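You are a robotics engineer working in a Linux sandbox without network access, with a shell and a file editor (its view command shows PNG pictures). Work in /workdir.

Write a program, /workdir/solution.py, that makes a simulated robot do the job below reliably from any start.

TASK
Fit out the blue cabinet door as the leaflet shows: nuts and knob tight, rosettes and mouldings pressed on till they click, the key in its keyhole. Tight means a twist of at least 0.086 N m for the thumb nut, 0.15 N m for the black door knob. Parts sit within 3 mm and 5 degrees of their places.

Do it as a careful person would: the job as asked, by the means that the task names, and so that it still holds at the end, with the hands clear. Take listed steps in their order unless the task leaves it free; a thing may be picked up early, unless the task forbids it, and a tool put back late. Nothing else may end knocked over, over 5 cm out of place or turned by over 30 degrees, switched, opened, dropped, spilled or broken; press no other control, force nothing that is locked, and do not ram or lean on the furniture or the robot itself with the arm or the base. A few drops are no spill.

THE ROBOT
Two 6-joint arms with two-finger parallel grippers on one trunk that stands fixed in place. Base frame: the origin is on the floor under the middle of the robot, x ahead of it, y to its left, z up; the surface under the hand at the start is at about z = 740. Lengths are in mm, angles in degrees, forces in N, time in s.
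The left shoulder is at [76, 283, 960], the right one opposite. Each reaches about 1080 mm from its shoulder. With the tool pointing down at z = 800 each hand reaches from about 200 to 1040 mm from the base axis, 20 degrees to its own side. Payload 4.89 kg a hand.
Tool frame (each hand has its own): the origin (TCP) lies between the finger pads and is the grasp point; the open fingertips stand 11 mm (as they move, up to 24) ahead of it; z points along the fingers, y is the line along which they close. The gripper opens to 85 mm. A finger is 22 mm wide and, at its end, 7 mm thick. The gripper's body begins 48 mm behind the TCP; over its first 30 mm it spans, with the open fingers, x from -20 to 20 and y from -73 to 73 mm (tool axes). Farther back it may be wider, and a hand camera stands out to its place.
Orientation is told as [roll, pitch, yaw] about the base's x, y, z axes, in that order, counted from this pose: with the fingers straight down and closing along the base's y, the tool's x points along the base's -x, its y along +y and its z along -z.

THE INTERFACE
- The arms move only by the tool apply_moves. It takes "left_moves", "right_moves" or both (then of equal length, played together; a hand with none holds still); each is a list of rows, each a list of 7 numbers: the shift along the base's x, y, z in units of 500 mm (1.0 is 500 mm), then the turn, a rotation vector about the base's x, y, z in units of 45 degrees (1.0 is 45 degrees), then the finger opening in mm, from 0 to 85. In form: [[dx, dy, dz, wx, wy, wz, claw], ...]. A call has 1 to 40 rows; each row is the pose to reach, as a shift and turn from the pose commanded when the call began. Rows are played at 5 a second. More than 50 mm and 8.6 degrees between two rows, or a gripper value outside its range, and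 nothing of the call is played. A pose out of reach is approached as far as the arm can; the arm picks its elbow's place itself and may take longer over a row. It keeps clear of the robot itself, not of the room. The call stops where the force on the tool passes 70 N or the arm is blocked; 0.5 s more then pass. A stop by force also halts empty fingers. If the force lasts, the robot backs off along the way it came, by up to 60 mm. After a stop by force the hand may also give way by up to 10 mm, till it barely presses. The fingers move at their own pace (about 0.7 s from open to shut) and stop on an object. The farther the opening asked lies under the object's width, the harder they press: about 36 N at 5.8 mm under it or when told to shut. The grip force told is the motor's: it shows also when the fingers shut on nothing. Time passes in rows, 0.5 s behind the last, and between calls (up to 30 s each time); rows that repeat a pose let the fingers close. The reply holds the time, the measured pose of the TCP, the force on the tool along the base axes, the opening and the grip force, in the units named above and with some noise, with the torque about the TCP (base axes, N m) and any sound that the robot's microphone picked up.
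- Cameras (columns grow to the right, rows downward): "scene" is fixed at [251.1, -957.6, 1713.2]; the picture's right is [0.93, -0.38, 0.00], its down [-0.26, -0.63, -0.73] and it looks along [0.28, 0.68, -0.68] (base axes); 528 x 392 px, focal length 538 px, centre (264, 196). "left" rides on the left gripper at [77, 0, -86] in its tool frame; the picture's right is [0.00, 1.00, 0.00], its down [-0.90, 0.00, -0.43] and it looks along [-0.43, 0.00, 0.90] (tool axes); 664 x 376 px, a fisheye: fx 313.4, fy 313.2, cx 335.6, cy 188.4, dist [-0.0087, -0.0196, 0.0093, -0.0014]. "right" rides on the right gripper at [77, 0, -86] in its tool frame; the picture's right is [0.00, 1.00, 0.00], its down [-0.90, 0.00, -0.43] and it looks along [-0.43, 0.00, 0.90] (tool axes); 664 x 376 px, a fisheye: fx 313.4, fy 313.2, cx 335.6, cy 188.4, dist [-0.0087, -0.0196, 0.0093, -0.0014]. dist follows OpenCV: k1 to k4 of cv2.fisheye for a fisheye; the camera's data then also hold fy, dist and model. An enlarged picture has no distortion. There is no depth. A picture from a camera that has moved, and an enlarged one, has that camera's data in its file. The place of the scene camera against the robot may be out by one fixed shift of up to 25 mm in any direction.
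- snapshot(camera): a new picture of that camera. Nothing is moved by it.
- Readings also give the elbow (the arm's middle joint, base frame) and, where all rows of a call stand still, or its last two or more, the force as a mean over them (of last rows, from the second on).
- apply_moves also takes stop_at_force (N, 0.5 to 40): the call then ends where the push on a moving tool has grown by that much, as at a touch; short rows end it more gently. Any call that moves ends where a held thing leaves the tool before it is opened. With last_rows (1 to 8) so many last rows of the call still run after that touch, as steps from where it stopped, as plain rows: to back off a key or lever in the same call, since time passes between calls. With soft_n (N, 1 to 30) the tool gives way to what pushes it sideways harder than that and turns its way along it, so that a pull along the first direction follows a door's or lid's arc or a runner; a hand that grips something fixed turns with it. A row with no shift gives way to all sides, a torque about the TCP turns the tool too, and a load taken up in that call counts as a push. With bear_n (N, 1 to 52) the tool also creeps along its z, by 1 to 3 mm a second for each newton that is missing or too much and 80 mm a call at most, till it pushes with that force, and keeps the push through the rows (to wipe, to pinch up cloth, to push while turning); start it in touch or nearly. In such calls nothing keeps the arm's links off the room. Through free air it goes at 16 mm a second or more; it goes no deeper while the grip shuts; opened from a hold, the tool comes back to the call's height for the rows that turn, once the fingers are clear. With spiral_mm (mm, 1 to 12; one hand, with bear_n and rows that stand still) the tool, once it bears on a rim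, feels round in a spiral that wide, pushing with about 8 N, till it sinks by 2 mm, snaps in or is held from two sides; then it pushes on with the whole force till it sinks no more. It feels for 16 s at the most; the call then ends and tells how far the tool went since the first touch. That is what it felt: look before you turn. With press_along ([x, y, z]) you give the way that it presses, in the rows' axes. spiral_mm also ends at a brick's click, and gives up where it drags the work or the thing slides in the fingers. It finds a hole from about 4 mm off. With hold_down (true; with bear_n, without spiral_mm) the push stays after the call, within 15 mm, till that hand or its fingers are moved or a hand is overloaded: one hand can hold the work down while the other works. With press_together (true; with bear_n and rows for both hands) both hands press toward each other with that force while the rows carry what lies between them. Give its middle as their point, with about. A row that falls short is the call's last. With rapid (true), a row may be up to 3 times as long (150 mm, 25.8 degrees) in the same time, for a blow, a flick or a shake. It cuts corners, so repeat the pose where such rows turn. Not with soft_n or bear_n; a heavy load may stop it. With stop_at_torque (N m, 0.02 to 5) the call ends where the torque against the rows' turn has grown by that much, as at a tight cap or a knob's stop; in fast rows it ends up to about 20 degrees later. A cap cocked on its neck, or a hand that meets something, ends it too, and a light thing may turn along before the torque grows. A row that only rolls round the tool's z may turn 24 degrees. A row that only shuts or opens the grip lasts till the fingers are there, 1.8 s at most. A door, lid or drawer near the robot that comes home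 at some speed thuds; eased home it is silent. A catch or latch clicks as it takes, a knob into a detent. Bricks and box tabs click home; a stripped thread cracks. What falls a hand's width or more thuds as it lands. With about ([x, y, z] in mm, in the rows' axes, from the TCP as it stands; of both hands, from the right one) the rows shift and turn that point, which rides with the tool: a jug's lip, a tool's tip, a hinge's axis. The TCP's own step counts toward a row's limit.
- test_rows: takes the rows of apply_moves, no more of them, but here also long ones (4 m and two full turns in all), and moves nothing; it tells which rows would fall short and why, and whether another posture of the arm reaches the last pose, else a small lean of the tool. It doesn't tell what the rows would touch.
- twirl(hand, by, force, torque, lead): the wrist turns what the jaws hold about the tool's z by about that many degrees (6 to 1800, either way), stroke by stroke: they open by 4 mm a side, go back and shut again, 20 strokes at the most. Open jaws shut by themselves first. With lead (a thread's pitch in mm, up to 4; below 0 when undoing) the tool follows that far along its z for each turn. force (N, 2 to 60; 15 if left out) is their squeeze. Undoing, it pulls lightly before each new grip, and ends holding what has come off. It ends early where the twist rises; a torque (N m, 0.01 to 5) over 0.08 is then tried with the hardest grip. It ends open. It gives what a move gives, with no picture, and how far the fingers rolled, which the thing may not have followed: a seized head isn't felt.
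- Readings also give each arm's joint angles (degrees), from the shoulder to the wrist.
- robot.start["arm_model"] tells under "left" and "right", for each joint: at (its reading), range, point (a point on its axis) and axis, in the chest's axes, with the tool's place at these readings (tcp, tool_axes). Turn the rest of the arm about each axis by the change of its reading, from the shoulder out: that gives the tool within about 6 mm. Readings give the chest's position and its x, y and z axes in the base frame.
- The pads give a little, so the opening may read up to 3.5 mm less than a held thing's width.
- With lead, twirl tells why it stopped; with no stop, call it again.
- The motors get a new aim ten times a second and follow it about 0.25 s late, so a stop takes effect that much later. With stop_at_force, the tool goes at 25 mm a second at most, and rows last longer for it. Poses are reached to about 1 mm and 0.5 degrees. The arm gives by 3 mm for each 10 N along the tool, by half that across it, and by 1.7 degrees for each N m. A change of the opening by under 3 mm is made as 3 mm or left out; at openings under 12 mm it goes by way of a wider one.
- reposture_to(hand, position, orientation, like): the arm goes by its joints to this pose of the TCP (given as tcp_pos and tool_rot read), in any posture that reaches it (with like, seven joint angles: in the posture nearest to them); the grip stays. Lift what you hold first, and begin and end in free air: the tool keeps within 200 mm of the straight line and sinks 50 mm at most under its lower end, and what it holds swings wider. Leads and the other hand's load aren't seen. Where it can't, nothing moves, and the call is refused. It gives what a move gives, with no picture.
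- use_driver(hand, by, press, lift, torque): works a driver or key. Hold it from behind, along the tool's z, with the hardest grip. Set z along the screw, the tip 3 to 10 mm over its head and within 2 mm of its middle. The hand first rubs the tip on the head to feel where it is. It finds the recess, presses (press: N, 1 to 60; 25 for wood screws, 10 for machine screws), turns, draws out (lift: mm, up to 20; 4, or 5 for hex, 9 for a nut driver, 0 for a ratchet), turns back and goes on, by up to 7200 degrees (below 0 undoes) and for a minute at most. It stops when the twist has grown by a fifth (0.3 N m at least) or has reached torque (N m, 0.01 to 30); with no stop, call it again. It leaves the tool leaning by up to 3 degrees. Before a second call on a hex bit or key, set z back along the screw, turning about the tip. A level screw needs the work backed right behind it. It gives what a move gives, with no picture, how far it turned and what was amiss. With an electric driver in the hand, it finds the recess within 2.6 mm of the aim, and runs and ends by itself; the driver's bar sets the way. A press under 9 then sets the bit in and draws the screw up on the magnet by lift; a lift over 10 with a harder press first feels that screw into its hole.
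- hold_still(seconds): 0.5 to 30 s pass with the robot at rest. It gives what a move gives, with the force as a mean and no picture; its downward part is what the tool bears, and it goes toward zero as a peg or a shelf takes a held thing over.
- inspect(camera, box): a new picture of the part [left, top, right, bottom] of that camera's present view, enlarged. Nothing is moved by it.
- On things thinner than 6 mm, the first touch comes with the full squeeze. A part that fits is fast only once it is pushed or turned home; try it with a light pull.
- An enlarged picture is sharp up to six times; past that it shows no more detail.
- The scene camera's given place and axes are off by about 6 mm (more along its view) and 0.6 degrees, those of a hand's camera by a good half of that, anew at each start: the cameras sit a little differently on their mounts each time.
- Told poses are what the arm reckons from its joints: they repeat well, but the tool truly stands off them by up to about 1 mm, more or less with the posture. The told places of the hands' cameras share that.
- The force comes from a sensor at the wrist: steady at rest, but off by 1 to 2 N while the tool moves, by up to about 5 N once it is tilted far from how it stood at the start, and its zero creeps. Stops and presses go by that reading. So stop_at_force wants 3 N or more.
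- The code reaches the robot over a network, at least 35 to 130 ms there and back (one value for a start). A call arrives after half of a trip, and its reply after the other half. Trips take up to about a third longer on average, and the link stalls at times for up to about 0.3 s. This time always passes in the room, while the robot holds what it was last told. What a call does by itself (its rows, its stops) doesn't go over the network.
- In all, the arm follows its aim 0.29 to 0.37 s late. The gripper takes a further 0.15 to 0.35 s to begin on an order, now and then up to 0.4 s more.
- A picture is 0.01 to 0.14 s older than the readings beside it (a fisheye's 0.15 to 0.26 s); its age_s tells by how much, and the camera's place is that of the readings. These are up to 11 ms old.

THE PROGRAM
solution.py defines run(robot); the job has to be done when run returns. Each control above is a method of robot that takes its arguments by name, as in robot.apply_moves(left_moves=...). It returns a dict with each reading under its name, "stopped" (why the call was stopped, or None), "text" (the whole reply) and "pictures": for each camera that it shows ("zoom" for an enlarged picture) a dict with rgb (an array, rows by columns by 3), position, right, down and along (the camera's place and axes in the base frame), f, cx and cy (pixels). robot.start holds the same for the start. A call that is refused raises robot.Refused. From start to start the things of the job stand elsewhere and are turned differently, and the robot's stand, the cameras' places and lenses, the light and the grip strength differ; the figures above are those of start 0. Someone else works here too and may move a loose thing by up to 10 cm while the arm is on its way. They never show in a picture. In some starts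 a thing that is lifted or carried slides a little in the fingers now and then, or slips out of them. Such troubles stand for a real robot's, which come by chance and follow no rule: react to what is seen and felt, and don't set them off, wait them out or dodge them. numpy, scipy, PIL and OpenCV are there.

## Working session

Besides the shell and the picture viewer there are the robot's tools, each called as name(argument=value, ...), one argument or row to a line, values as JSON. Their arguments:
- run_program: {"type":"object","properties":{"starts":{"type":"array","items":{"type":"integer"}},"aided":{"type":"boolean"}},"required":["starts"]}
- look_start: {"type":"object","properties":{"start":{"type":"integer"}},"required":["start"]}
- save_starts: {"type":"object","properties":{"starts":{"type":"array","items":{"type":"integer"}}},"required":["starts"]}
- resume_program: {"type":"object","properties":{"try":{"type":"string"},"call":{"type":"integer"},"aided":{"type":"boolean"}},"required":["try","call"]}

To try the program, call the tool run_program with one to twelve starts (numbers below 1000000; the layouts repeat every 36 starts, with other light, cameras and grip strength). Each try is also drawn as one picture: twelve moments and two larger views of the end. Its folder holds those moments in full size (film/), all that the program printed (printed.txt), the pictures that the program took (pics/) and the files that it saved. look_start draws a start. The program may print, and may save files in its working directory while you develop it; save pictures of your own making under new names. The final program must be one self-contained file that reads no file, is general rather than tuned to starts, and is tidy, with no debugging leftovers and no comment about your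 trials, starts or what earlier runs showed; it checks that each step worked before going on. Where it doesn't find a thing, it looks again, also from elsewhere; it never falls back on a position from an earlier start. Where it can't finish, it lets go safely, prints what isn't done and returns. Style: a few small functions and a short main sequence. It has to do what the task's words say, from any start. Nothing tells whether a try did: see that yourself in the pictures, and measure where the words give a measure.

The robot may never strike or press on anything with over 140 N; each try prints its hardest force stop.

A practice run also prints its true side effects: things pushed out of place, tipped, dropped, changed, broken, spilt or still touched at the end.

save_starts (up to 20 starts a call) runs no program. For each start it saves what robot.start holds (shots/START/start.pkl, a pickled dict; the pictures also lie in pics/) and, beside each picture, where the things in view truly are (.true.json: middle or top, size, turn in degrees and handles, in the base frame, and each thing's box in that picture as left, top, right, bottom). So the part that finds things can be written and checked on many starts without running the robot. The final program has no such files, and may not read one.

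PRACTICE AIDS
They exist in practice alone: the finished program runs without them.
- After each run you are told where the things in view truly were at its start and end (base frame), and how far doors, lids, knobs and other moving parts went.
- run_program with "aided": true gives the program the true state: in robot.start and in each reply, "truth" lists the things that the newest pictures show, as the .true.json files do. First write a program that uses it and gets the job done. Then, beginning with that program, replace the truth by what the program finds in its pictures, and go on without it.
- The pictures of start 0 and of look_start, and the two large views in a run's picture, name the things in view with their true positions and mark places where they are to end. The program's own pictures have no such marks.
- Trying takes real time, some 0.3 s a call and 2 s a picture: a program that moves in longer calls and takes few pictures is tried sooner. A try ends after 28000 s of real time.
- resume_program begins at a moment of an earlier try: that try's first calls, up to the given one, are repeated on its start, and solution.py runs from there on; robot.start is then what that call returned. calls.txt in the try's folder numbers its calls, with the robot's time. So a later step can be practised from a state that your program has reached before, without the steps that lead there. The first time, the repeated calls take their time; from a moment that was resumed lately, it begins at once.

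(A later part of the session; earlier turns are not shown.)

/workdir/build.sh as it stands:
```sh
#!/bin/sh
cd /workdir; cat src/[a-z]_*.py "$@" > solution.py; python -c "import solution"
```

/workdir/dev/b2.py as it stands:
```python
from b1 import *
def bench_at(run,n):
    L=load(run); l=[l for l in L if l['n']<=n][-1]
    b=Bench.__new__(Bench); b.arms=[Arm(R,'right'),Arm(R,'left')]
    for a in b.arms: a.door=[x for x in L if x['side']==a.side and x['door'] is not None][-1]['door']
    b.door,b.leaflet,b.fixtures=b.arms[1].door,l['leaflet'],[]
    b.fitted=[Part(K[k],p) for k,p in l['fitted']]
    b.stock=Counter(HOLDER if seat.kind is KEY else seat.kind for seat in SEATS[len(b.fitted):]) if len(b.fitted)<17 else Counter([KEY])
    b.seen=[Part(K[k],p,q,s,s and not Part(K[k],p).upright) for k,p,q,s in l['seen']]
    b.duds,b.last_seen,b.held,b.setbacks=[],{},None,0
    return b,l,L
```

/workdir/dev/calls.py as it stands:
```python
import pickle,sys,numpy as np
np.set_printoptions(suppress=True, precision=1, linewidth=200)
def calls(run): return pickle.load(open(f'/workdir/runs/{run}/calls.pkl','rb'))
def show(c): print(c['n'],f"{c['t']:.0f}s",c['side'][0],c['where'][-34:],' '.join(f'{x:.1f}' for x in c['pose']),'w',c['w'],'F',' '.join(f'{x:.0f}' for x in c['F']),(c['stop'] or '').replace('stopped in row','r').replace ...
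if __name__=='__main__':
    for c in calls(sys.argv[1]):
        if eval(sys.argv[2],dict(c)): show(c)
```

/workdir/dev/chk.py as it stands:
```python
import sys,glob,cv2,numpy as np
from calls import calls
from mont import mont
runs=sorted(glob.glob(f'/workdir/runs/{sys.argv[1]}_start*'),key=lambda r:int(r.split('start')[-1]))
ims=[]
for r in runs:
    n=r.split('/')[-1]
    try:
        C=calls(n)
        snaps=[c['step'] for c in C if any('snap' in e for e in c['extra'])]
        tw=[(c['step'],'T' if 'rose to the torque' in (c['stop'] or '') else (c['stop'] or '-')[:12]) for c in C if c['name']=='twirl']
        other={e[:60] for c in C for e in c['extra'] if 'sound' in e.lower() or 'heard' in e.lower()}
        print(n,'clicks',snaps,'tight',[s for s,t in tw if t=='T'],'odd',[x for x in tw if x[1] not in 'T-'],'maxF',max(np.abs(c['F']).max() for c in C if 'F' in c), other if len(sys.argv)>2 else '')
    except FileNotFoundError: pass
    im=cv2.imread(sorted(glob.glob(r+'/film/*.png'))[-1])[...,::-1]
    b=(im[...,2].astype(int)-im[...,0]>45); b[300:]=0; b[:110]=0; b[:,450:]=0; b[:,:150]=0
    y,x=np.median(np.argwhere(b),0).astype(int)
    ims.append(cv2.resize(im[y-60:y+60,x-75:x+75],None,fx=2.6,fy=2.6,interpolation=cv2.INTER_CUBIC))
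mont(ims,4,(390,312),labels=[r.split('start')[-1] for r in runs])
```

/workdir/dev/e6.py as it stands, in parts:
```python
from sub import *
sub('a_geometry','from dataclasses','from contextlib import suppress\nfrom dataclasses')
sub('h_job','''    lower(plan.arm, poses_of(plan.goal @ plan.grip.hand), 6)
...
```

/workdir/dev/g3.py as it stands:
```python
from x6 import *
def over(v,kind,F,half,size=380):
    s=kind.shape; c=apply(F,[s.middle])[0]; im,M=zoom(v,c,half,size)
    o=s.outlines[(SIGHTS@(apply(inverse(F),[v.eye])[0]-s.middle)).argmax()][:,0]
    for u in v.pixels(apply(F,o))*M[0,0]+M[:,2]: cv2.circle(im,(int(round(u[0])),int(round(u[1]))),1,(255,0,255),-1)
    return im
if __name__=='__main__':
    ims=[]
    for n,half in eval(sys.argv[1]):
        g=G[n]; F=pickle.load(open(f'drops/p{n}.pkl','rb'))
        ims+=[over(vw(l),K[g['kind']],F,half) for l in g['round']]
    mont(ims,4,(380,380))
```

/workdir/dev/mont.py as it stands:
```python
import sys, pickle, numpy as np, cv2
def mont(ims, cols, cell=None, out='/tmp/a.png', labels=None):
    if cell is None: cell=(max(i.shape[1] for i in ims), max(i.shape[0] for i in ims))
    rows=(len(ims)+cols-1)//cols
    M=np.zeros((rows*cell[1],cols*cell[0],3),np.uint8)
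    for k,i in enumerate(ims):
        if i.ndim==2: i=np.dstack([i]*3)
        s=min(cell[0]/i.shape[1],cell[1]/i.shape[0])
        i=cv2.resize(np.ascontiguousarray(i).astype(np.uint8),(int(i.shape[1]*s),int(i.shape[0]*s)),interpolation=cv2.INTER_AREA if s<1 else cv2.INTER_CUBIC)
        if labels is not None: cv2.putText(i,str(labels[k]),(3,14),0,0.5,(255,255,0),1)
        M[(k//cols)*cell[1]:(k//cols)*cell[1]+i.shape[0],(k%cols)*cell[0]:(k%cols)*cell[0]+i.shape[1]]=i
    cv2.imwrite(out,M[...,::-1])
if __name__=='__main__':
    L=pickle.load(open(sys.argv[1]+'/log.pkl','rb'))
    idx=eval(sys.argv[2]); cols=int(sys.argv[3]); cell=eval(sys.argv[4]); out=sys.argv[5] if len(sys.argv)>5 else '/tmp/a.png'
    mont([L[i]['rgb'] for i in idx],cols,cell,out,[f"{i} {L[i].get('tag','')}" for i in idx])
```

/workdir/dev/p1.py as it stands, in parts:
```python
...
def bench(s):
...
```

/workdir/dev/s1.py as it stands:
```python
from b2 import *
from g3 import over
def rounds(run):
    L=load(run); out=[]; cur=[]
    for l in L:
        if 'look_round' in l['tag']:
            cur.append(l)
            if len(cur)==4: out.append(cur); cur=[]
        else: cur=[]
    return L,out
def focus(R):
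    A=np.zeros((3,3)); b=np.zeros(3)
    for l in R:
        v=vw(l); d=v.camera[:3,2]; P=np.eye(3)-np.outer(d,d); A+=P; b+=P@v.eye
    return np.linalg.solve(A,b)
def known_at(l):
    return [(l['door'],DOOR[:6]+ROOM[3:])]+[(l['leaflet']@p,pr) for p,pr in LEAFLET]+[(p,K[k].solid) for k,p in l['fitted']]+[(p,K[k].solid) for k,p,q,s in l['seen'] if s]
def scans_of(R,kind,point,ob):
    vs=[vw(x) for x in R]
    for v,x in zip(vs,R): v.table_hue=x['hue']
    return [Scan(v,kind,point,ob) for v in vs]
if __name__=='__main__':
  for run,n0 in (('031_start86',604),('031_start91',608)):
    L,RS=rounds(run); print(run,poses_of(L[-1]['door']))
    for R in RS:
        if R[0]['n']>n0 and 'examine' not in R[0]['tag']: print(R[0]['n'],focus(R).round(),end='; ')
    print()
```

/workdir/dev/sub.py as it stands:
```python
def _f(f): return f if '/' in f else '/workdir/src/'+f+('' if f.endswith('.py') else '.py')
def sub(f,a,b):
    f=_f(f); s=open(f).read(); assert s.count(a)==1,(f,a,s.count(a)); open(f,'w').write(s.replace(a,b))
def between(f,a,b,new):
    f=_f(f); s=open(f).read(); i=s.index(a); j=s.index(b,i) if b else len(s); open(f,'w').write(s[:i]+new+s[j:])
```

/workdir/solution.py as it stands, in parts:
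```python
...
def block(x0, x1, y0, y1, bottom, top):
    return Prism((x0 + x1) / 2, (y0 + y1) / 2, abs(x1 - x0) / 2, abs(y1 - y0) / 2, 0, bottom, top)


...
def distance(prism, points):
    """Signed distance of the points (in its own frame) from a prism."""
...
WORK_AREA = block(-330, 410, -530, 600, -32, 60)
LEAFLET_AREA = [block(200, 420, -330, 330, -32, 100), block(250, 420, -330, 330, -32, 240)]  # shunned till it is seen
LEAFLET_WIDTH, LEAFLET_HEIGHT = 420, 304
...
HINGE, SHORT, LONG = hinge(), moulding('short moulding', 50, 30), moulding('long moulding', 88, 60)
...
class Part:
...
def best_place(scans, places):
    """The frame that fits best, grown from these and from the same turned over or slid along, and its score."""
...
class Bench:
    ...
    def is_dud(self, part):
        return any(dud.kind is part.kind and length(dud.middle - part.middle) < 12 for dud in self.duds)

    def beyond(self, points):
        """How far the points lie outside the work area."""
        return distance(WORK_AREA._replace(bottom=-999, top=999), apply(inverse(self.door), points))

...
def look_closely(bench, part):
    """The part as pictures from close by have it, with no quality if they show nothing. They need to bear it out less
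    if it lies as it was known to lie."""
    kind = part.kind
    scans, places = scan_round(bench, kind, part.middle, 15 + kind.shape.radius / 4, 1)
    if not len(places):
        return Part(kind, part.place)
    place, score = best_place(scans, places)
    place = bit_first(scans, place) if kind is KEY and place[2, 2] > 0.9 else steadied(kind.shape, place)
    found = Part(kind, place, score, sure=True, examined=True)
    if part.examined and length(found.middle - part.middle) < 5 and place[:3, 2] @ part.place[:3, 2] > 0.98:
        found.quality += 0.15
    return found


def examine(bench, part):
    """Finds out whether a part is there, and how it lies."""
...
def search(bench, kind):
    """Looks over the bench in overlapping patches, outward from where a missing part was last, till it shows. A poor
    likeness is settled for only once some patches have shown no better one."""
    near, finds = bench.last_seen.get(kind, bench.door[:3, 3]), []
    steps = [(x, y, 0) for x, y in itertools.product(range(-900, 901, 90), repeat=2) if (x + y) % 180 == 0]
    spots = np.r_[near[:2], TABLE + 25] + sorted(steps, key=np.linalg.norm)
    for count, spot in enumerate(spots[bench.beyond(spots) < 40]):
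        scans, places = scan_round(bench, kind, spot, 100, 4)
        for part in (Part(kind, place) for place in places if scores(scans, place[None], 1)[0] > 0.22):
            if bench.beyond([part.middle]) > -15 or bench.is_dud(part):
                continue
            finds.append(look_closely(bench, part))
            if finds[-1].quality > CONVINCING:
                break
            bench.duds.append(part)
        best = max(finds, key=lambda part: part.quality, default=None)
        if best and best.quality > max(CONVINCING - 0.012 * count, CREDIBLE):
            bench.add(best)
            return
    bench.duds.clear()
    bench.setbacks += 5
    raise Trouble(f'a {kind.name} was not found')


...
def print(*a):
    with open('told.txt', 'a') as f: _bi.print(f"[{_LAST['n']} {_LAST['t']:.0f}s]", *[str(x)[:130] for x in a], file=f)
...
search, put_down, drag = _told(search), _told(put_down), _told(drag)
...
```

run_program(
  starts=[43,46,49,81,86,91,77,84],
)

```text
start 43: the program ran to its end; ended at 1262 s after 726 calls; force stops 0; side effects: none; picture: runs/032_start43/film.png
truly, at the start (base frame, mm): brass hinge middle [645.0, 207.0, 746.0], turned -85.0 degrees; brass hinge middle [641.0, 502.0, 746.0], turned 33.0 degrees; knob backplate middle [433.0, 55.0, 744.0], turned 49.0 degrees; stencilled panel middle [619.0, -351.0, 749.0], turned -91.0 degrees; cabinet key middle [717.0, 290.0, 777.0], turned -80.0 degrees; thumb nut middle [449.0, 382.0, 750.0], turned -61.0 degrees; thumb nut middle [437.0, -111.0, 750.0], turned -171.0 degrees; thumb nut middle [589.0, 187.0, 750.0], turned -48.0 degrees; thumb nut middle [727.0, 198.0, 750.0], turned 36.0 degrees; black door knob middle [465.0, 264.0, 756.0], turned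 146.0 degrees; carved rosette middle [781.0, 168.0, 748.0], turned -82.0 degrees; carved rosette middle [508.0, 139.0, 748.0], turned 79.0 degrees; carved rosette middle [683.0, 393.0, 748.0], turned 29.0 degrees; carved rosette middle [586.0, 396.0, 748.0], turned -178.0 degrees; long moulding middle [397.0, -263.0, 746.0], turned 69.0 degrees; long moulding middle [783.0, -393.0, 746.0], turned 180.0 degrees
truly, at the end (base frame, mm): brass hinge middle [724.0, 46.0, 778.0], turned -90.0 degrees; brass hinge middle [724.0, -124.0, 778.0], turned -90.0 degrees; knob backplate middle [524.0, -39.0, 776.0], turned 49.0 degrees; stencilled panel middle [620.0, -39.0, 776.0], turned -90.0 degrees; cabinet key middle [524.0, -100.0, 785.0], turned -91.0 degrees; thumb nut middle [717.0, -103.0, 790.0], turned -61.0 degrees; thumb nut middle [717.0, 23.0, 790.0], turned -169.0 degrees; thumb nut middle [717.0, 67.0, 790.0], turned -48.0 degrees; thumb nut middle [717.0, -147.0, 790.0], turned 35.0 degrees; black door knob middle [524.0, -40.0, 803.0], turned 146.0 degrees; carved rosette middle [684.0, 62.0, 780.0], turned -77.0 degrees; carved rosette middle [556.0, -142.0, 780.0], turned -173.0 degrees; carved rosette middle [556.0, 62.0, 780.0], turned -16.0 degrees; carved rosette middle [684.0, -142.0, 780.0], turned -178.0 degrees; long moulding middle [556.0, -40.0, 779.0], turned -90.0 degrees; long moulding middle [684.0, -40.0, 779.0], turned 90.0 degrees
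fitted 18 MB 550 cpu 113

start 46: the program ran to its end; ended at 1664 s after 910 calls; force stops 0; side effects: none; picture: runs/032_start46/film.png
truly, at the start (base frame, mm): brass hinge middle [379.0, 310.0, 746.0], turned 153.0 degrees; brass hinge middle [762.0, 480.0, 746.0], turned -107.0 degrees; knob backplate middle [643.0, 283.0, 744.0], turned 47.0 degrees; stencilled panel middle [399.0, -211.0, 749.0], turned -108.0 degrees; cabinet key middle [700.0, 376.0, 777.0], turned -82.0 degrees; thumb nut middle [549.0, 315.0, 750.0], turned 127.0 degrees; thumb nut middle [482.0, 387.0, 750.0], turned -124.0 degrees; thumb nut middle [708.0, 232.0, 750.0], turned -156.0 degrees; thumb nut middle [529.0, 472.0, 750.0], turned 68.0 degrees; black door knob middle [436.0, 22.0, 756.0], turned 30.0 degrees; carved rosette middle [719.0, -176.0, 748.0], turned -106.0 degrees; carved rosette middle [779.0, 240.0, 748.0], turned -141.0 degrees; carved rosette middle [923.0, 359.0, 748.0], turned 178.0 degrees; carved rosette middle [553.0, 209.0, 748.0], turned -136.0 degrees; long moulding middle [573.0, -308.0, 746.0], turned -77.0 degrees; long moulding middle [628.0, -339.0, 746.0], turned -91.0 degrees
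truly, at the end (base frame, mm): brass hinge middle [724.0, 94.0, 778.0], turned -90.0 degrees; brass hinge middle [724.0, -75.0, 778.0], turned -90.0 degrees; knob backplate middle [523.0, 10.0, 776.0], turned 46.0 degrees; stencilled panel middle [620.0, 10.0, 776.0], turned -90.0 degrees; cabinet key middle [524.0, -49.0, 785.0], turned -90.0 degrees; thumb nut middle [717.0, -53.0, 790.0], turned 127.0 degrees; thumb nut middle [717.0, 73.0, 790.0], turned -109.0 degrees; thumb nut middle [717.0, 117.0, 790.0], turned -156.0 degrees; thumb nut middle [717.0, -97.0, 790.0], turned 68.0 degrees; black door knob middle [524.0, 10.0, 803.0], turned 7.0 degrees; carved rosette middle [556.0, -92.0, 780.0], turned -1.0 degrees; carved rosette middle [684.0, -92.0, 780.0], turned -148.0 degrees; carved rosette middle [556.0, 112.0, 780.0], turned 132.0 degrees; carved rosette middle [684.0, 112.0, 780.0], turned -136.0 degrees; long moulding middle [684.0, 10.0, 779.0], turned -90.0 degrees; long moulding middle [556.0, 10.0, 779.0], turned -90.0 degrees
fitted 18 MB 519 cpu 171

start 49: the program ran to its end; ended at 1309 s after 737 calls; force stops 0; side effects: none; picture: runs/032_start49/film.png
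truly, at the start (base frame, mm): brass hinge middle [562.0, 18.0, 746.0], turned -74.0 degrees; brass hinge middle [520.0, 297.0, 746.0], turned -84.0 degrees; knob backplate middle [631.0, 198.0, 744.0], turned 31.0 degrees; stencilled panel middle [529.0, -263.0, 749.0], turned -53.0 degrees; cabinet key middle [795.0, 294.0, 777.0], turned -94.0 degrees; thumb nut middle [634.0, 336.0, 750.0], turned -152.0 degrees; thumb nut middle [902.0, 456.0, 750.0], turned 6.0 degrees; thumb nut middle [584.0, 253.0, 750.0], turned 100.0 degrees; thumb nut middle [572.0, 109.0, 750.0], turned 117.0 degrees; black door knob middle [866.0, -48.0, 756.0], turned -125.0 degrees; carved rosette middle [856.0, 21.0, 748.0], turned -10.0 degrees; carved rosette middle [839.0, 198.0, 748.0], turned 178.0 degrees; carved rosette middle [717.0, 396.0, 748.0], turned -32.0 degrees; carved rosette middle [936.0, 393.0, 748.0], turned 174.0 degrees; long moulding middle [924.0, -389.0, 746.0], turned -114.0 degrees; long moulding middle [725.0, -267.0, 746.0], turned -104.0 degrees
truly, at the end (base frame, mm): brass hinge middle [824.0, -75.0, 778.0], turned -90.0 degrees; brass hinge middle [824.0, 95.0, 778.0], turned -90.0 degrees; knob backplate middle [624.0, 10.0, 776.0], turned -29.0 degrees; stencilled panel middle [720.0, 10.0, 776.0], turned -90.0 degrees; cabinet key middle [624.0, -49.0, 785.0], turned -90.0 degrees; thumb nut middle [817.0, -53.0, 790.0], turned -153.0 degrees; thumb nut middle [817.0, -97.0, 790.0], turned -16.0 degrees; thumb nut middle [817.0, 73.0, 790.0], turned 101.0 degrees; thumb nut middle [817.0, 117.0, 790.0], turned 117.0 degrees; black door knob middle [624.0, 10.0, 803.0], turned -140.0 degrees; carved rosette middle [656.0, -92.0, 780.0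], turned 54.0 degrees; carved rosette middle [784.0, -92.0, 780.0], turned 150.0 degrees; carved rosette middle [784.0, 112.0, 780.0], turned -30.0 degrees; carved rosette middle [656.0, 112.0, 780.0], turned 123.0 degrees; long moulding middle [784.0, 10.0, 779.0], turned 90.0 degrees; long moulding middle [656.0, 10.0, 779.0], turned 90.0 degrees
fitted 18 MB 520 cpu 119

start 81: the program ran to its end; ended at 1366 s after 768 calls; force stops 0; side effects: none; picture: runs/032_start81/film.png
truly, at the start (base frame, mm): brass hinge middle [704.0, 245.0, 746.0], turned 2.0 degrees; brass hinge middle [785.0, 173.0, 746.0], turned -12.0 degrees; knob backplate middle [408.0, 289.0, 744.0], turned -28.0 degrees; stencilled panel middle [648.0, -335.0, 749.0], turned -97.0 degrees; cabinet key middle [831.0, 286.0, 777.0], turned -79.0 degrees; thumb nut middle [906.0, 347.0, 750.0], turned 5.0 degrees; thumb nut middle [394.0, 102.0, 750.0], turned -43.0 degrees; thumb nut middle [616.0, 220.0, 750.0], turned -169.0 degrees; thumb nut middle [678.0, 435.0, 750.0], turned 83.0 degrees; black door knob middle [857.0, 456.0, 756.0], turned 125.0 degrees; carved rosette middle [505.0, 65.0, 748.0], turned -61.0 degrees; carved rosette middle [814.0, 34.0, 748.0], turned 83.0 degrees; carved rosette middle [524.0, 300.0, 748.0], turned -101.0 degrees; carved rosette middle [649.0, 175.0, 748.0], turned -165.0 degrees; long moulding middle [835.0, -317.0, 746.0], turned 178.0 degrees; long moulding middle [454.0, -351.0, 746.0], turned 111.0 degrees
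truly, at the end (base frame, mm): brass hinge middle [774.0, 45.0, 778.0], turned -90.0 degrees; brass hinge middle [774.0, -125.0, 778.0], turned -90.0 degrees; knob backplate middle [574.0, -40.0, 776.0], turned -28.0 degrees; stencilled panel middle [670.0, -40.0, 776.0], turned -90.0 degrees; cabinet key middle [575.0, -99.0, 785.0], turned -92.0 degrees; thumb nut middle [767.0, -103.0, 790.0], turned 6.0 degrees; thumb nut middle [767.0, 67.0, 790.0], turned -42.0 degrees; thumb nut middle [767.0, 23.0, 790.0], turned -168.0 degrees; thumb nut middle [767.0, -147.0, 790.0], turned 34.0 degrees; black door knob middle [574.0, -40.0, 803.0], turned 30.0 degrees; carved rosette middle [734.0, 62.0, 780.0], turned -62.0 degrees; carved rosette middle [734.0, -142.0, 780.0], turned 75.0 degrees; carved rosette middle [606.0, 62.0, 780.0], turned -149.0 degrees; carved rosette middle [606.0, -142.0, 780.0], turned -90.0 degrees; long moulding middle [734.0, -40.0, 779.0], turned 90.0 degrees; long moulding middle [606.0, -40.0, 779.0], turned -90.0 degrees
fitted 18 MB 523 cpu 131

start 86: the program ran to its end; ended at 1460 s after 777 calls; force stops 0; side effects: none; picture: runs/032_start86/film.png
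truly, at the start (base frame, mm): brass hinge middle [602.0, -8.0, 746.0], turned 1.0 degrees; brass hinge middle [940.0, 353.0, 746.0], turned 12.0 degrees; knob backplate middle [541.0, 224.0, 744.0], turned 23.0 degrees; stencilled panel middle [392.0, -83.0, 749.0], turned -71.0 degrees; cabinet key middle [718.0, 400.0, 777.0], turned -99.0 degrees; thumb nut middle [704.0, 304.0, 750.0], turned 130.0 degrees; thumb nut middle [800.0, 412.0, 750.0], turned 172.0 degrees; thumb nut middle [676.0, 458.0, 750.0], turned -160.0 degrees; thumb nut middle [439.0, 380.0, 750.0], turned 22.0 degrees; black door knob middle [785.0, 227.0, 756.0], turned -3.0 degrees; carved rosette middle [675.0, 220.0, 748.0], turned 94.0 degrees; carved rosette middle [774.0, 61.0, 748.0], turned -135.0 degrees; carved rosette middle [538.0, 282.0, 748.0], turned 108.0 degrees; carved rosette middle [748.0, 174.0, 748.0], turned -129.0 degrees; long moulding middle [755.0, -250.0, 746.0], turned -89.0 degrees; long moulding middle [696.0, -331.0, 746.0], turned -90.0 degrees
truly, at the end (base frame, mm): brass hinge middle [724.0, 95.0, 778.0], turned -90.0 degrees; brass hinge middle [724.0, -75.0, 778.0], turned -90.0 degrees; knob backplate middle [524.0, 10.0, 776.0], turned 23.0 degrees; stencilled panel middle [620.0, 10.0, 776.0], turned -90.0 degrees; cabinet key middle [524.0, -49.0, 785.0], turned -90.0 degrees; thumb nut middle [717.0, 73.0, 790.0], turned 129.0 degrees; thumb nut middle [717.0, 117.0, 790.0], turned 171.0 degrees; thumb nut middle [717.0, -97.0, 790.0], turned -159.0 degrees; thumb nut middle [717.0, -53.0, 790.0], turned 22.0 degrees; black door knob middle [524.0, 10.0, 803.0], turned -3.0 degrees; carved rosette middle [684.0, -92.0, 780.0], turned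 98.0 degrees; carved rosette middle [684.0, 112.0, 780.0], turned -135.0 degrees; carved rosette middle [556.0, 112.0, 780.0], turned 64.0 degrees; carved rosette middle [556.0, -92.0, 780.0], turned -114.0 degrees; long moulding middle [684.0, 10.0, 779.0], turned -90.0 degrees; long moulding middle [556.0, 10.0, 779.0], turned 90.0 degrees
fitted 18 MB 512 cpu 134

start 91: the program ran to its end; ended at 1862 s after 1009 calls; force stops 0; side effects: none; picture: runs/032_start91/film.png
truly, at the start (base frame, mm): brass hinge middle [536.0, -14.0, 746.0], turned -125.0 degrees; brass hinge middle [523.0, 169.0, 746.0], turned -162.0 degrees; knob backplate middle [852.0, -86.0, 744.0], turned 66.0 degrees; stencilled panel middle [630.0, -385.0, 749.0], turned -76.0 degrees; cabinet key middle [816.0, 276.0, 777.0], turned -123.0 degrees; thumb nut middle [612.0, 148.0, 750.0], turned -45.0 degrees; thumb nut middle [673.0, 283.0, 750.0], turned -144.0 degrees; thumb nut middle [896.0, 307.0, 750.0], turned -175.0 degrees; thumb nut middle [618.0, 474.0, 750.0], turned 150.0 degrees; black door knob middle [496.0, 354.0, 756.0], turned 102.0 degrees; carved rosette middle [700.0, 190.0, 748.0], turned 172.0 degrees; carved rosette middle [833.0, 190.0, 748.0], turned -43.0 degrees; carved rosette middle [562.0, 273.0, 748.0], turned 88.0 degrees; carved rosette middle [859.0, 68.0, 748.0], turned -22.0 degrees; long moulding middle [771.0, -318.0, 746.0], turned -90.0 degrees; long moulding middle [811.0, -331.0, 746.0], turned -93.0 degrees
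truly, at the end (base frame, mm): brass hinge middle [824.0, -125.0, 778.0], turned -90.0 degrees; brass hinge middle [824.0, 45.0, 778.0], turned -90.0 degrees; knob backplate middle [623.0, -40.0, 776.0], turned 66.0 degrees; stencilled panel middle [720.0, -40.0, 776.0], turned -90.0 degrees; cabinet key middle [623.0, -99.0, 785.0], turned -89.0 degrees; thumb nut middle [817.0, -103.0, 790.0], turned -44.0 degrees; thumb nut middle [817.0, 23.0, 790.0], turned -145.0 degrees; thumb nut middle [817.0, 67.0, 790.0], turned -174.0 degrees; thumb nut middle [817.0, -147.0, 790.0], turned -171.0 degrees; black door knob middle [624.0, -40.0, 803.0], turned 90.0 degrees; carved rosette middle [656.0, -142.0, 780.0], turned -147.0 degrees; carved rosette middle [656.0, 62.0, 780.0], turned -87.0 degrees; carved rosette middle [784.0, 62.0, 780.0], turned 87.0 degrees; carved rosette middle [784.0, -142.0, 780.0], turned -16.0 degrees; long moulding middle [784.0, -40.0, 779.0], turned 90.0 degrees; long moulding middle [656.0, -40.0, 779.0], turned -90.0 degrees
fitted 18 MB 553 cpu 230

start 77: the program ran to its end; ended at 1334 s after 750 calls; force stops 0; side effects: none; picture: runs/032_start77/film.png
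truly, at the start (base frame, mm): brass hinge middle [557.0, 9.0, 746.0], turned -172.0 degrees; brass hinge middle [764.0, 464.0, 746.0], turned -106.0 degrees; knob backplate middle [577.0, 116.0, 744.0], turned 151.0 degrees; stencilled panel middle [466.0, -220.0, 749.0], turned -153.0 degrees; cabinet key middle [844.0, 280.0, 777.0], turned -65.0 degrees; thumb nut middle [454.0, 335.0, 750.0], turned -162.0 degrees; thumb nut middle [685.0, 212.0, 750.0], turned -53.0 degrees; thumb nut middle [717.0, 34.0, 750.0], turned 28.0 degrees; thumb nut middle [493.0, 178.0, 750.0], turned -113.0 degrees; black door knob middle [717.0, -77.0, 756.0], turned -168.0 degrees; carved rosette middle [979.0, 356.0, 748.0], turned 63.0 degrees; carved rosette middle [803.0, 134.0, 748.0], turned -95.0 degrees; carved rosette middle [895.0, 383.0, 748.0], turned 99.0 degrees; carved rosette middle [740.0, 346.0, 748.0], turned -59.0 degrees; long moulding middle [700.0, -351.0, 746.0], turned -80.0 degrees; long moulding middle [1033.0, -366.0, 746.0], turned -110.0 degrees
truly, at the end (base frame, mm): brass hinge middle [823.0, 44.0, 778.0], turned -90.0 degrees; brass hinge middle [824.0, -126.0, 778.0], turned -90.0 degrees; knob backplate middle [624.0, -40.0, 776.0], turned 152.0 degrees; stencilled panel middle [719.0, -39.0, 776.0], turned -90.0 degrees; cabinet key middle [624.0, -99.0, 785.0], turned -90.0 degrees; thumb nut middle [817.0, 23.0, 790.0], turned -162.0 degrees; thumb nut middle [817.0, -103.0, 790.0], turned -54.0 degrees; thumb nut middle [817.0, -147.0, 790.0], turned -62.0 degrees; thumb nut middle [817.0, 67.0, 790.0], turned -113.0 degrees; black door knob middle [624.0, -40.0, 803.0], turned -168.0 degrees; carved rosette middle [656.0, -142.0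, 780.0], turned 110.0 degrees; carved rosette middle [784.0, -142.0, 780.0], turned 177.0 degrees; carved rosette middle [784.0, 62.0, 780.0], turned 103.0 degrees; carved rosette middle [656.0, 62.0, 780.0], turned -105.0 degrees; long moulding middle [784.0, -40.0, 779.0], turned 90.0 degrees; long moulding middle [656.0, -40.0, 779.0], turned -90.0 degrees
fitted 18 MB 536 cpu 114

start 84: the program ran to its end; ended at 6207 s after 2806 calls; force stops 0; side effects: none; picture: runs/032_start84/film.png
truly, at the start (base frame, mm): brass hinge middle [453.0, 293.0, 746.0], turned 6.0 degrees; brass hinge middle [884.0, 379.0, 746.0], turned -79.0 degrees; knob backplate middle [480.0, 446.0, 744.0], turned 137.0 degrees; stencilled panel middle [512.0, -307.0, 749.0], turned 91.0 degrees; cabinet key middle [667.0, 416.0, 777.0], turned -74.0 degrees; thumb nut middle [405.0, 98.0, 750.0], turned 34.0 degrees; thumb nut middle [643.0, -15.0, 750.0], turned -69.0 degrees; thumb nut middle [594.0, 275.0, 750.0], turned -56.0 degrees; thumb nut middle [433.0, 229.0, 750.0], turned -104.0 degrees; black door knob middle [705.0, 213.0, 756.0], turned 68.0 degrees; carved rosette middle [697.0, 308.0, 748.0], turned -110.0 degrees; carved rosette middle [582.0, 323.0, 748.0], turned 122.0 degrees; carved rosette middle [645.0, 525.0, 748.0], turned -4.0 degrees; carved rosette middle [463.0, 104.0, 748.0], turned 170.0 degrees; long moulding middle [436.0, -66.0, 746.0], turned -83.0 degrees; long moulding middle [923.0, -260.0, 746.0], turned 101.0 degrees
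truly, at the end (base frame, mm): brass hinge middle [724.0, 96.0, 778.0], turned -90.0 degrees; brass hinge middle [724.0, -75.0, 778.0], turned -90.0 degrees; knob backplate middle [524.0, 10.0, 776.0], turned 136.0 degrees; stencilled panel middle [620.0, 10.0, 776.0], turned 90.0 degrees; cabinet key middle [501.0, -46.0, 752.0], turned 89.0 degrees; thumb nut middle [717.0, -53.0, 790.0], turned 32.0 degrees; thumb nut middle [717.0, -97.0, 790.0], turned -69.0 degrees; thumb nut middle [717.0, 117.0, 790.0], turned -57.0 degrees; thumb nut middle [717.0, 73.0, 790.0], turned -104.0 degrees; black door knob middle [524.0, 10.0, 803.0], turned 67.0 degrees; carved rosette middle [556.0, 112.0, 780.0], turned -155.0 degrees; carved rosette middle [684.0, 112.0, 780.0], turned 120.0 degrees; carved rosette middle [556.0, -92.0, 780.0], turned 107.0 degrees; carved rosette middle [684.0, -92.0, 780.0], turned 166.0 degrees; long moulding middle [684.0, 10.0, 779.0], turned 90.0 degrees; long moulding middle [556.0, 10.0, 779.0], turned 90.0 degrees
fitted 17 MB 412 cpu 1688
```

```bash
cd /workdir; for s in 43 46 49 81 86 91 77; do echo "== $s: $(grep -c INJECTED runs/032_start$s/told.txt) inj, $(grep -c 'left the tool' runs/032_start$s/told.txt) slips;" $(grep -v "INJECTED\|left the tool\|examine\|search\|put_down\|survey" runs/032_start$s/told.txt | cut -c1-100); done; grep -n "key" runs/032_start84/told.txt | cut -c1-120 | head -24; grep -c . runs/032_start84/told.txt; tail -4 runs/032_start84/told.txt | cut -c1-150; cd dev; OMP_NUM_THREADS=1 python chk.py 032 | cut -c1-170
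```

```text
== 43: 3 inj, 0 slips;
== 46: 4 inj, 1 slips; [149 244s] the hinge does not go on [223 375s] the thumb nut does not go on
== 49: 3 inj, 0 slips;
== 81: 2 inj, 0 slips; [142 233s] the hinge is not in the fingers as it should be
== 86: 3 inj, 0 slips; [98 156s] the hinge has moved in the fingers [602 1106s] the left arm has no free way [603 1108s] the left arm has no free way [604 1110s] the left arm has no free way
== 91: 4 inj, 0 slips;
== 77: 1 inj, 0 slips; [93 140s] the hinge is not in the fingers as it should be [137 225s] the hinge does not go on [609 1079s] drag long moulding
10:[540 929s] examine key [667. 414. 780.] [666.5 414.6 779.8] tilt 6 q 0.61
11:[553 960s] INJECTED drop of key at [524. -50. 891.]
12:[553 960s] search key
13:[579 1015s] examine key [535. -44. 781.] [534.4 -43.6 780.7] tilt 104 q 0.60
14:[582 1028s] drag key
15:[590 1044s] search key
16:[615 1095s] examine key [530. -47. 776.] [530.1 -46.6 776.1] tilt 90 q 0.61
17:[619 1108s] drag key
18:[628 1126s] search key
19:[653 1175s] examine key [522. -42. 776.] [521.7 -42.1 776. ] tilt 90 q 0.62
20:[658 1193s] drag key
21:[666 1210s] search key
22:[692 1264s] examine key [502. -44. 751.] [501.4 -44.4 751. ] tilt 89 q 0.43
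23:[745 1390s] a key cannot be reached
24:[745 1390s] search key
25:[936 1882s] examine key [695. 102. 783.] [683.7  97.7 786.8] tilt 94 q 0.23
26:[1014 2080s] examine key [766.  12. 751.] [763.1  28.1 755.6] tilt 80 q 0.27
27:[1027 2105s] examine key [763.   3. 773.] [761.9  26.7 757.3] tilt 78 q 0.32
28:[1053 2163s] examine key [768.  42. 749.] [767.9  42.5 752.8] tilt 87 q 0.22
29:[1067 2191s] examine key [771.  63. 749.] [765.9  54.7 754.5] tilt 69 q 0.25
30:[1146 2381s] examine key [817. 296. 771.] [800.8 264.6 748.8] tilt 80 q 0.25
31:[1237 2601s] examine key [793. 221. 753.] [789.4 202.6 754. ] tilt 69 q 0.28
32:[1251 2632s] examine key [783. 157. 753.] [789.5 188.8 754. ] tilt 68 q 0.22
33:[1428 3051s] examine key [807. 274. 752.] [798.9 265.  754.4] tilt 84 q 0.28
53
[2738 6056s] drag key
[2747 6076s] search key
[2803 6199s] the left arm has no free way
[2803 6199s] Stopped: a key could not be fitted. Not fitted: key
032_start43 clicks [9, 10, 11, 12, 13, 14, 15, 16] tight [] odd [] maxF 36.0 
032_start46 clicks [9, 10, 11, 12, 13, 14, 15, 16] tight [] odd [] maxF 36.8 
032_start49 clicks [9, 10, 11, 12, 13, 14, 15, 16] tight [] odd [] maxF 36.1 
032_start77 clicks [9, 10, 11, 12, 13, 14, 15, 16] tight [] odd [] maxF 35.0 
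032_start81 clicks [9, 10, 11, 12, 13, 14, 15, 16] tight [] odd [] maxF 36.4 
032_start84 clicks [9, 10, 11, 12, 13, 14, 15, 16] tight [] odd [] maxF 36.2 
032_start86 clicks [9, 10, 11, 12, 13, 14, 15, 16] tight [] odd [] maxF 35.2 
032_start91 clicks [9, 10, 11, 12, 13, 14, 15, 16] tight [] odd [] maxF 35.3 
```

View /tmp/a.png

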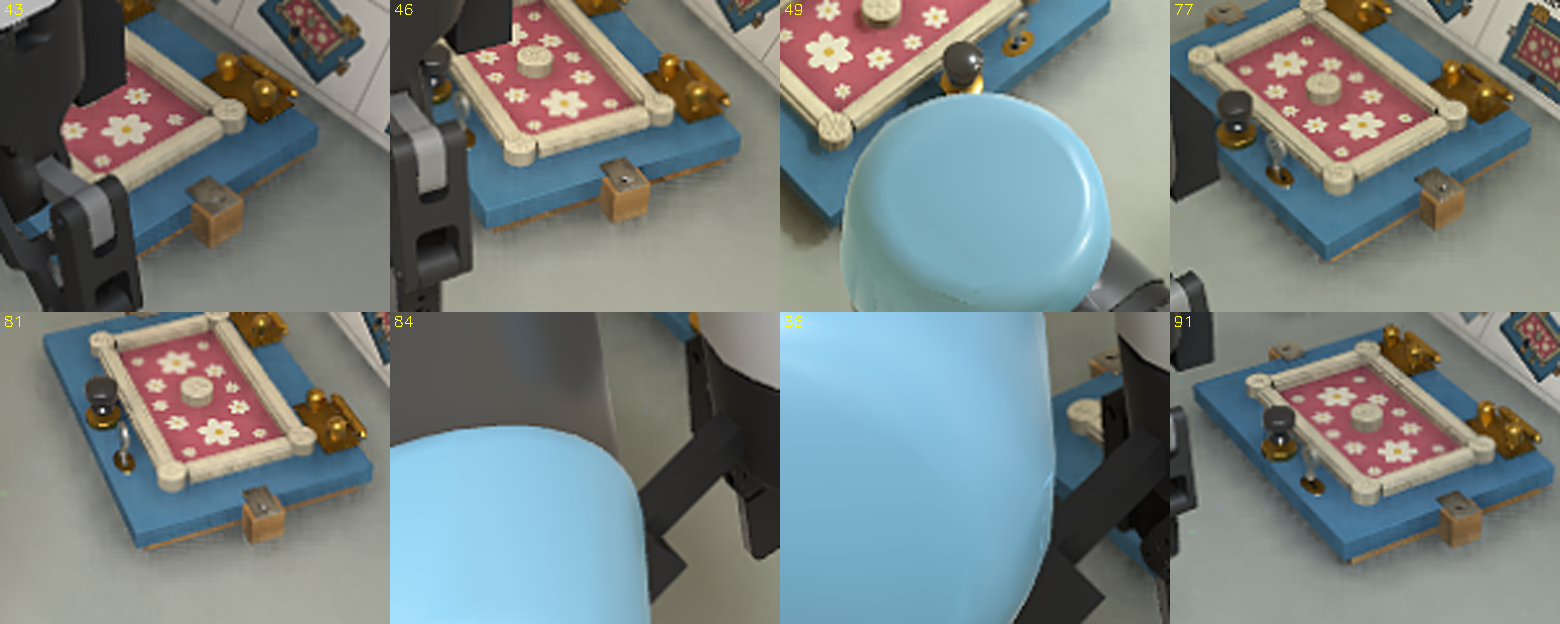

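```bash
cd /workdir/dev; export OMP_NUM_THREADS=1; grep -B3 -A3 "no free way" ../runs/032_start86/told.txt | cut -c1-120; python calls.py 032_start86 "596<n<609" | cut -c1-150; python calls.py 032_start84 "2797<n" | cut -c1-150; tail -12 ../runs/032_start84/told.txt | cut -c1-110; grep -c "no free way" ../runs/0{27,31}*/told.txt | grep -v ":0"
```

```text
[568 1035s] put_down long moulding
[591 1075s] examine long moulding [420.  35. 747.] [440.6   6.  746.9] tilt 169 q 0.77
[602 1106s] put_down long moulding
[602 1106s] the left arm has no free way
[603 1108s] put_down long moulding
[603 1108s] the left arm has no free way
[604 1110s] put_down long moulding
[604 1110s] the left arm has no free way
[605 1113s] put_down long moulding
[631 1163s] examine long moulding [420.  10. 747.] [416.2  19.2 746.7] tilt 0 q 0.52
[669 1234s] examine key [719. 399. 780.] [718.5 399.1 780.1] tilt 5 q 0.52
597 1097s l e/make_reachable/take/descend/stay 422.6 -39.2 850.2 0.5 60.1 -111.1 w 24.9 F -0 0 -1  
598 1098s l dvance/make_reachable/take/descend 422.8 -39.6 811.8 0.5 60.2 -110.5 w 24.9 F -1 0 -2  
599 1101s l dvance/make_reachable/take/descend 422.5 -39.4 777.8 0.5 60.1 -110.5 w 24.9 F -1 0 -2  
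600 1103s l dvance/make_reachable/take/descend 422.7 -39.5 762.0 0.1 59.7 -111.4 w 24.9 F -1 -0 -2  
601 1105s l >/advance/make_reachable/take/stay 423.1 -39.6 763.0 -0.6 59.9 -112.1 w 18.5 F -0 -0 1  
602 1106s l nexpr>/advance/make_reachable/take 422.6 -39.3 850.9 -0.8 59.8 -112.2 w 18.5 F -1 -0 -2  
603 1108s l fit/recover/lift 422.6 -39.4 860.8 -0.7 59.8 -112.1 w 18.5 F -1 -1 -2  
604 1110s l fit/recover/lift 422.7 -39.2 870.9 -0.8 59.8 -112.2 w 18.5 F -1 -0 -2  
605 1113s l fit/recover/lift 422.9 -39.4 880.6 -0.8 59.8 -112.2 w 18.5 F -1 -0 -2  
606 1117s l cover/told/put_down/carry/carry/go 422.8 -39.9 880.5 0.1 0.1 -112.0 w 18.5 F -1 1 0  
607 1122s l cover/told/put_down/carry/carry/go 406.9 -7.6 910.2 -0.1 0.1 37.3 w 18.5 F 0 1 0  
608 1123s l cover/told/put_down/carry/carry/go 404.5 -2.8 915.1 -0.2 0.1 59.9 w 18.5 F -1 1 0  
2798 6188s l k_closely/scan_round/look_round/go 906.5 345.3 1021.9 -0.1 -0.1 106.8 w 84.8 F -1 1 -2  
2799 6193s l k_closely/scan_round/look_round/go 871.5 310.5 983.7 0.0 0.1 -42.9 w 84.8 F -1 0 -1  
2800 6196s l k_closely/scan_round/look_round/go 844.8 284.7 954.1 0.0 0.0 -155.4 w 84.8 F -0 1 -1  
2801 6198s l k_closely/scan_round/look_round/go 844.8 284.7 903.7 0.0 -0.1 -155.2 w 84.8 F 0 2 -1  
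2802 6199s l scan_round/look_round/picture/stay 844.8 285.0 903.5 0.0 0.0 -155.2 w 84.8 F 0 2 -1  
2804 6205s l withdraw/go 329.8 295.6 1059.7 0.0 0.2 0.2 w 84.8 F -0 0 -2  
2805 6206s r withdraw/go 330.5 -400.0 1060.1 -0.2 0.2 -0.1 w 85.3 F 1 1 1  
2806 6207s l withdraw/go 329.7 295.4 1059.8 0.0 0.2 0.2 w 84.8 F -0 0 -2  
[1870 3983s] search key
[2063 4499s] examine key [676.  99. 784.] [670.9 102.2 783.9] tilt 83 q 0.17
[2298 5072s] examine key [ 899. -143.  748.] [ 911.9 -136.5  748.8] tilt 78 q 0.23
[2324 5130s] examine key [794. 220. 752.] [792.8 200.8 751. ] tilt 89 q 0.28
[2337 5156s] examine key [782. 135. 752.] [783.3 164.6 756.8] tilt 77 q 0.28
[2350 5182s] examine key [790. 192. 753.] [792.3 201.7 751.7] tilt 89 q 0.27
[2431 5358s] examine key [ 840. -132.  749.] [ 842.7 -125.4  750.6] tilt 76 q 0.22
[2735 6047s] examine key [872. 591. 783.] [870.7 607.5 771.1] tilt 49 q 0.46
[2738 6056s] drag key
[2747 6076s] search key
[2803 6199s] the left arm has no free way
[2803 6199s] Stopped: a key could not be fitted. Not fitted: key
```

```bash
cd /workdir/dev; export OMP_NUM_THREADS=1; cat > e8.py <<'EOF'
from sub import *
sub('a_geometry',"LEAFLET_AREA = [","SEARCH_AREA = block(-400, 398, -520, 592, -90, 300)  # the table short of the walls and the next work place\nLEAFLET_AREA = [")
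sub('g_bench','''"""How far the points lie outside the work area."""
        return distance(WORK_AREA._replace(bottom=-999, top=999), apply''','''"""How far the points lie outside the area where a part may have got to."""
        return distance(SEARCH_AREA, apply''')
sub('h_job',"bench.beyond(spots) < 40","bench.beyond(spots) < 30")
sub('h_job','''            if bench.beyond([part.middle]) > -15 or bench.is_dud(part):''','''            if bench.beyond([part.middle])[0] > 0 or bench.is_dud(part):''')
sub('h_job','''    if not len(places):
        return Part(kind, part.place)
    place, score = best_place(scans, places)
''','''    place, score = best_place(scans, places) if len(places) else (part.place, 0)
    if not score or bench.beyond([Part(kind, place).middle])[0] > 0:
        return Part(kind, part.place)
''')
EOF
python e8.py; cd ..; ./build.sh; cp -r src bak/src5; awk 'length>120' solution.py; cd dev; cat > x13.py <<'EOF'
from s1 import *
import builtins
b,l,L=bench_at('031_start86',610); L,RS=rounds('031_start86')
b.seen=[p for p in b.seen]; b.last_seen={SHORT:np.array([675,-90,800.])}
R=[R for R in RS if R[0]['n']==1154][0]
def look_round(p,r):
    vs=[vw(x) for x in R]
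    for v,x in zip(vs,R): v.table_hue=x['hue']
    return vs
b.look_round=look_round
search(b,SHORT); print(b.seen[-1].middle,b.seen[-1].quality,len(b.duds))
p=b.seen[-1]; examine(b,p); print(b.seen[-1].middle,b.seen[-1].quality)
EOF
timeout 200 python x13.py; grep -n "import pickle\|INJECT\|dev only" ../solution.py
```

```text
[629.07 -91.12 781.19] 0.46375265802500476 4
[628.91 -90.93 781.26] 0.6229008070722976
```

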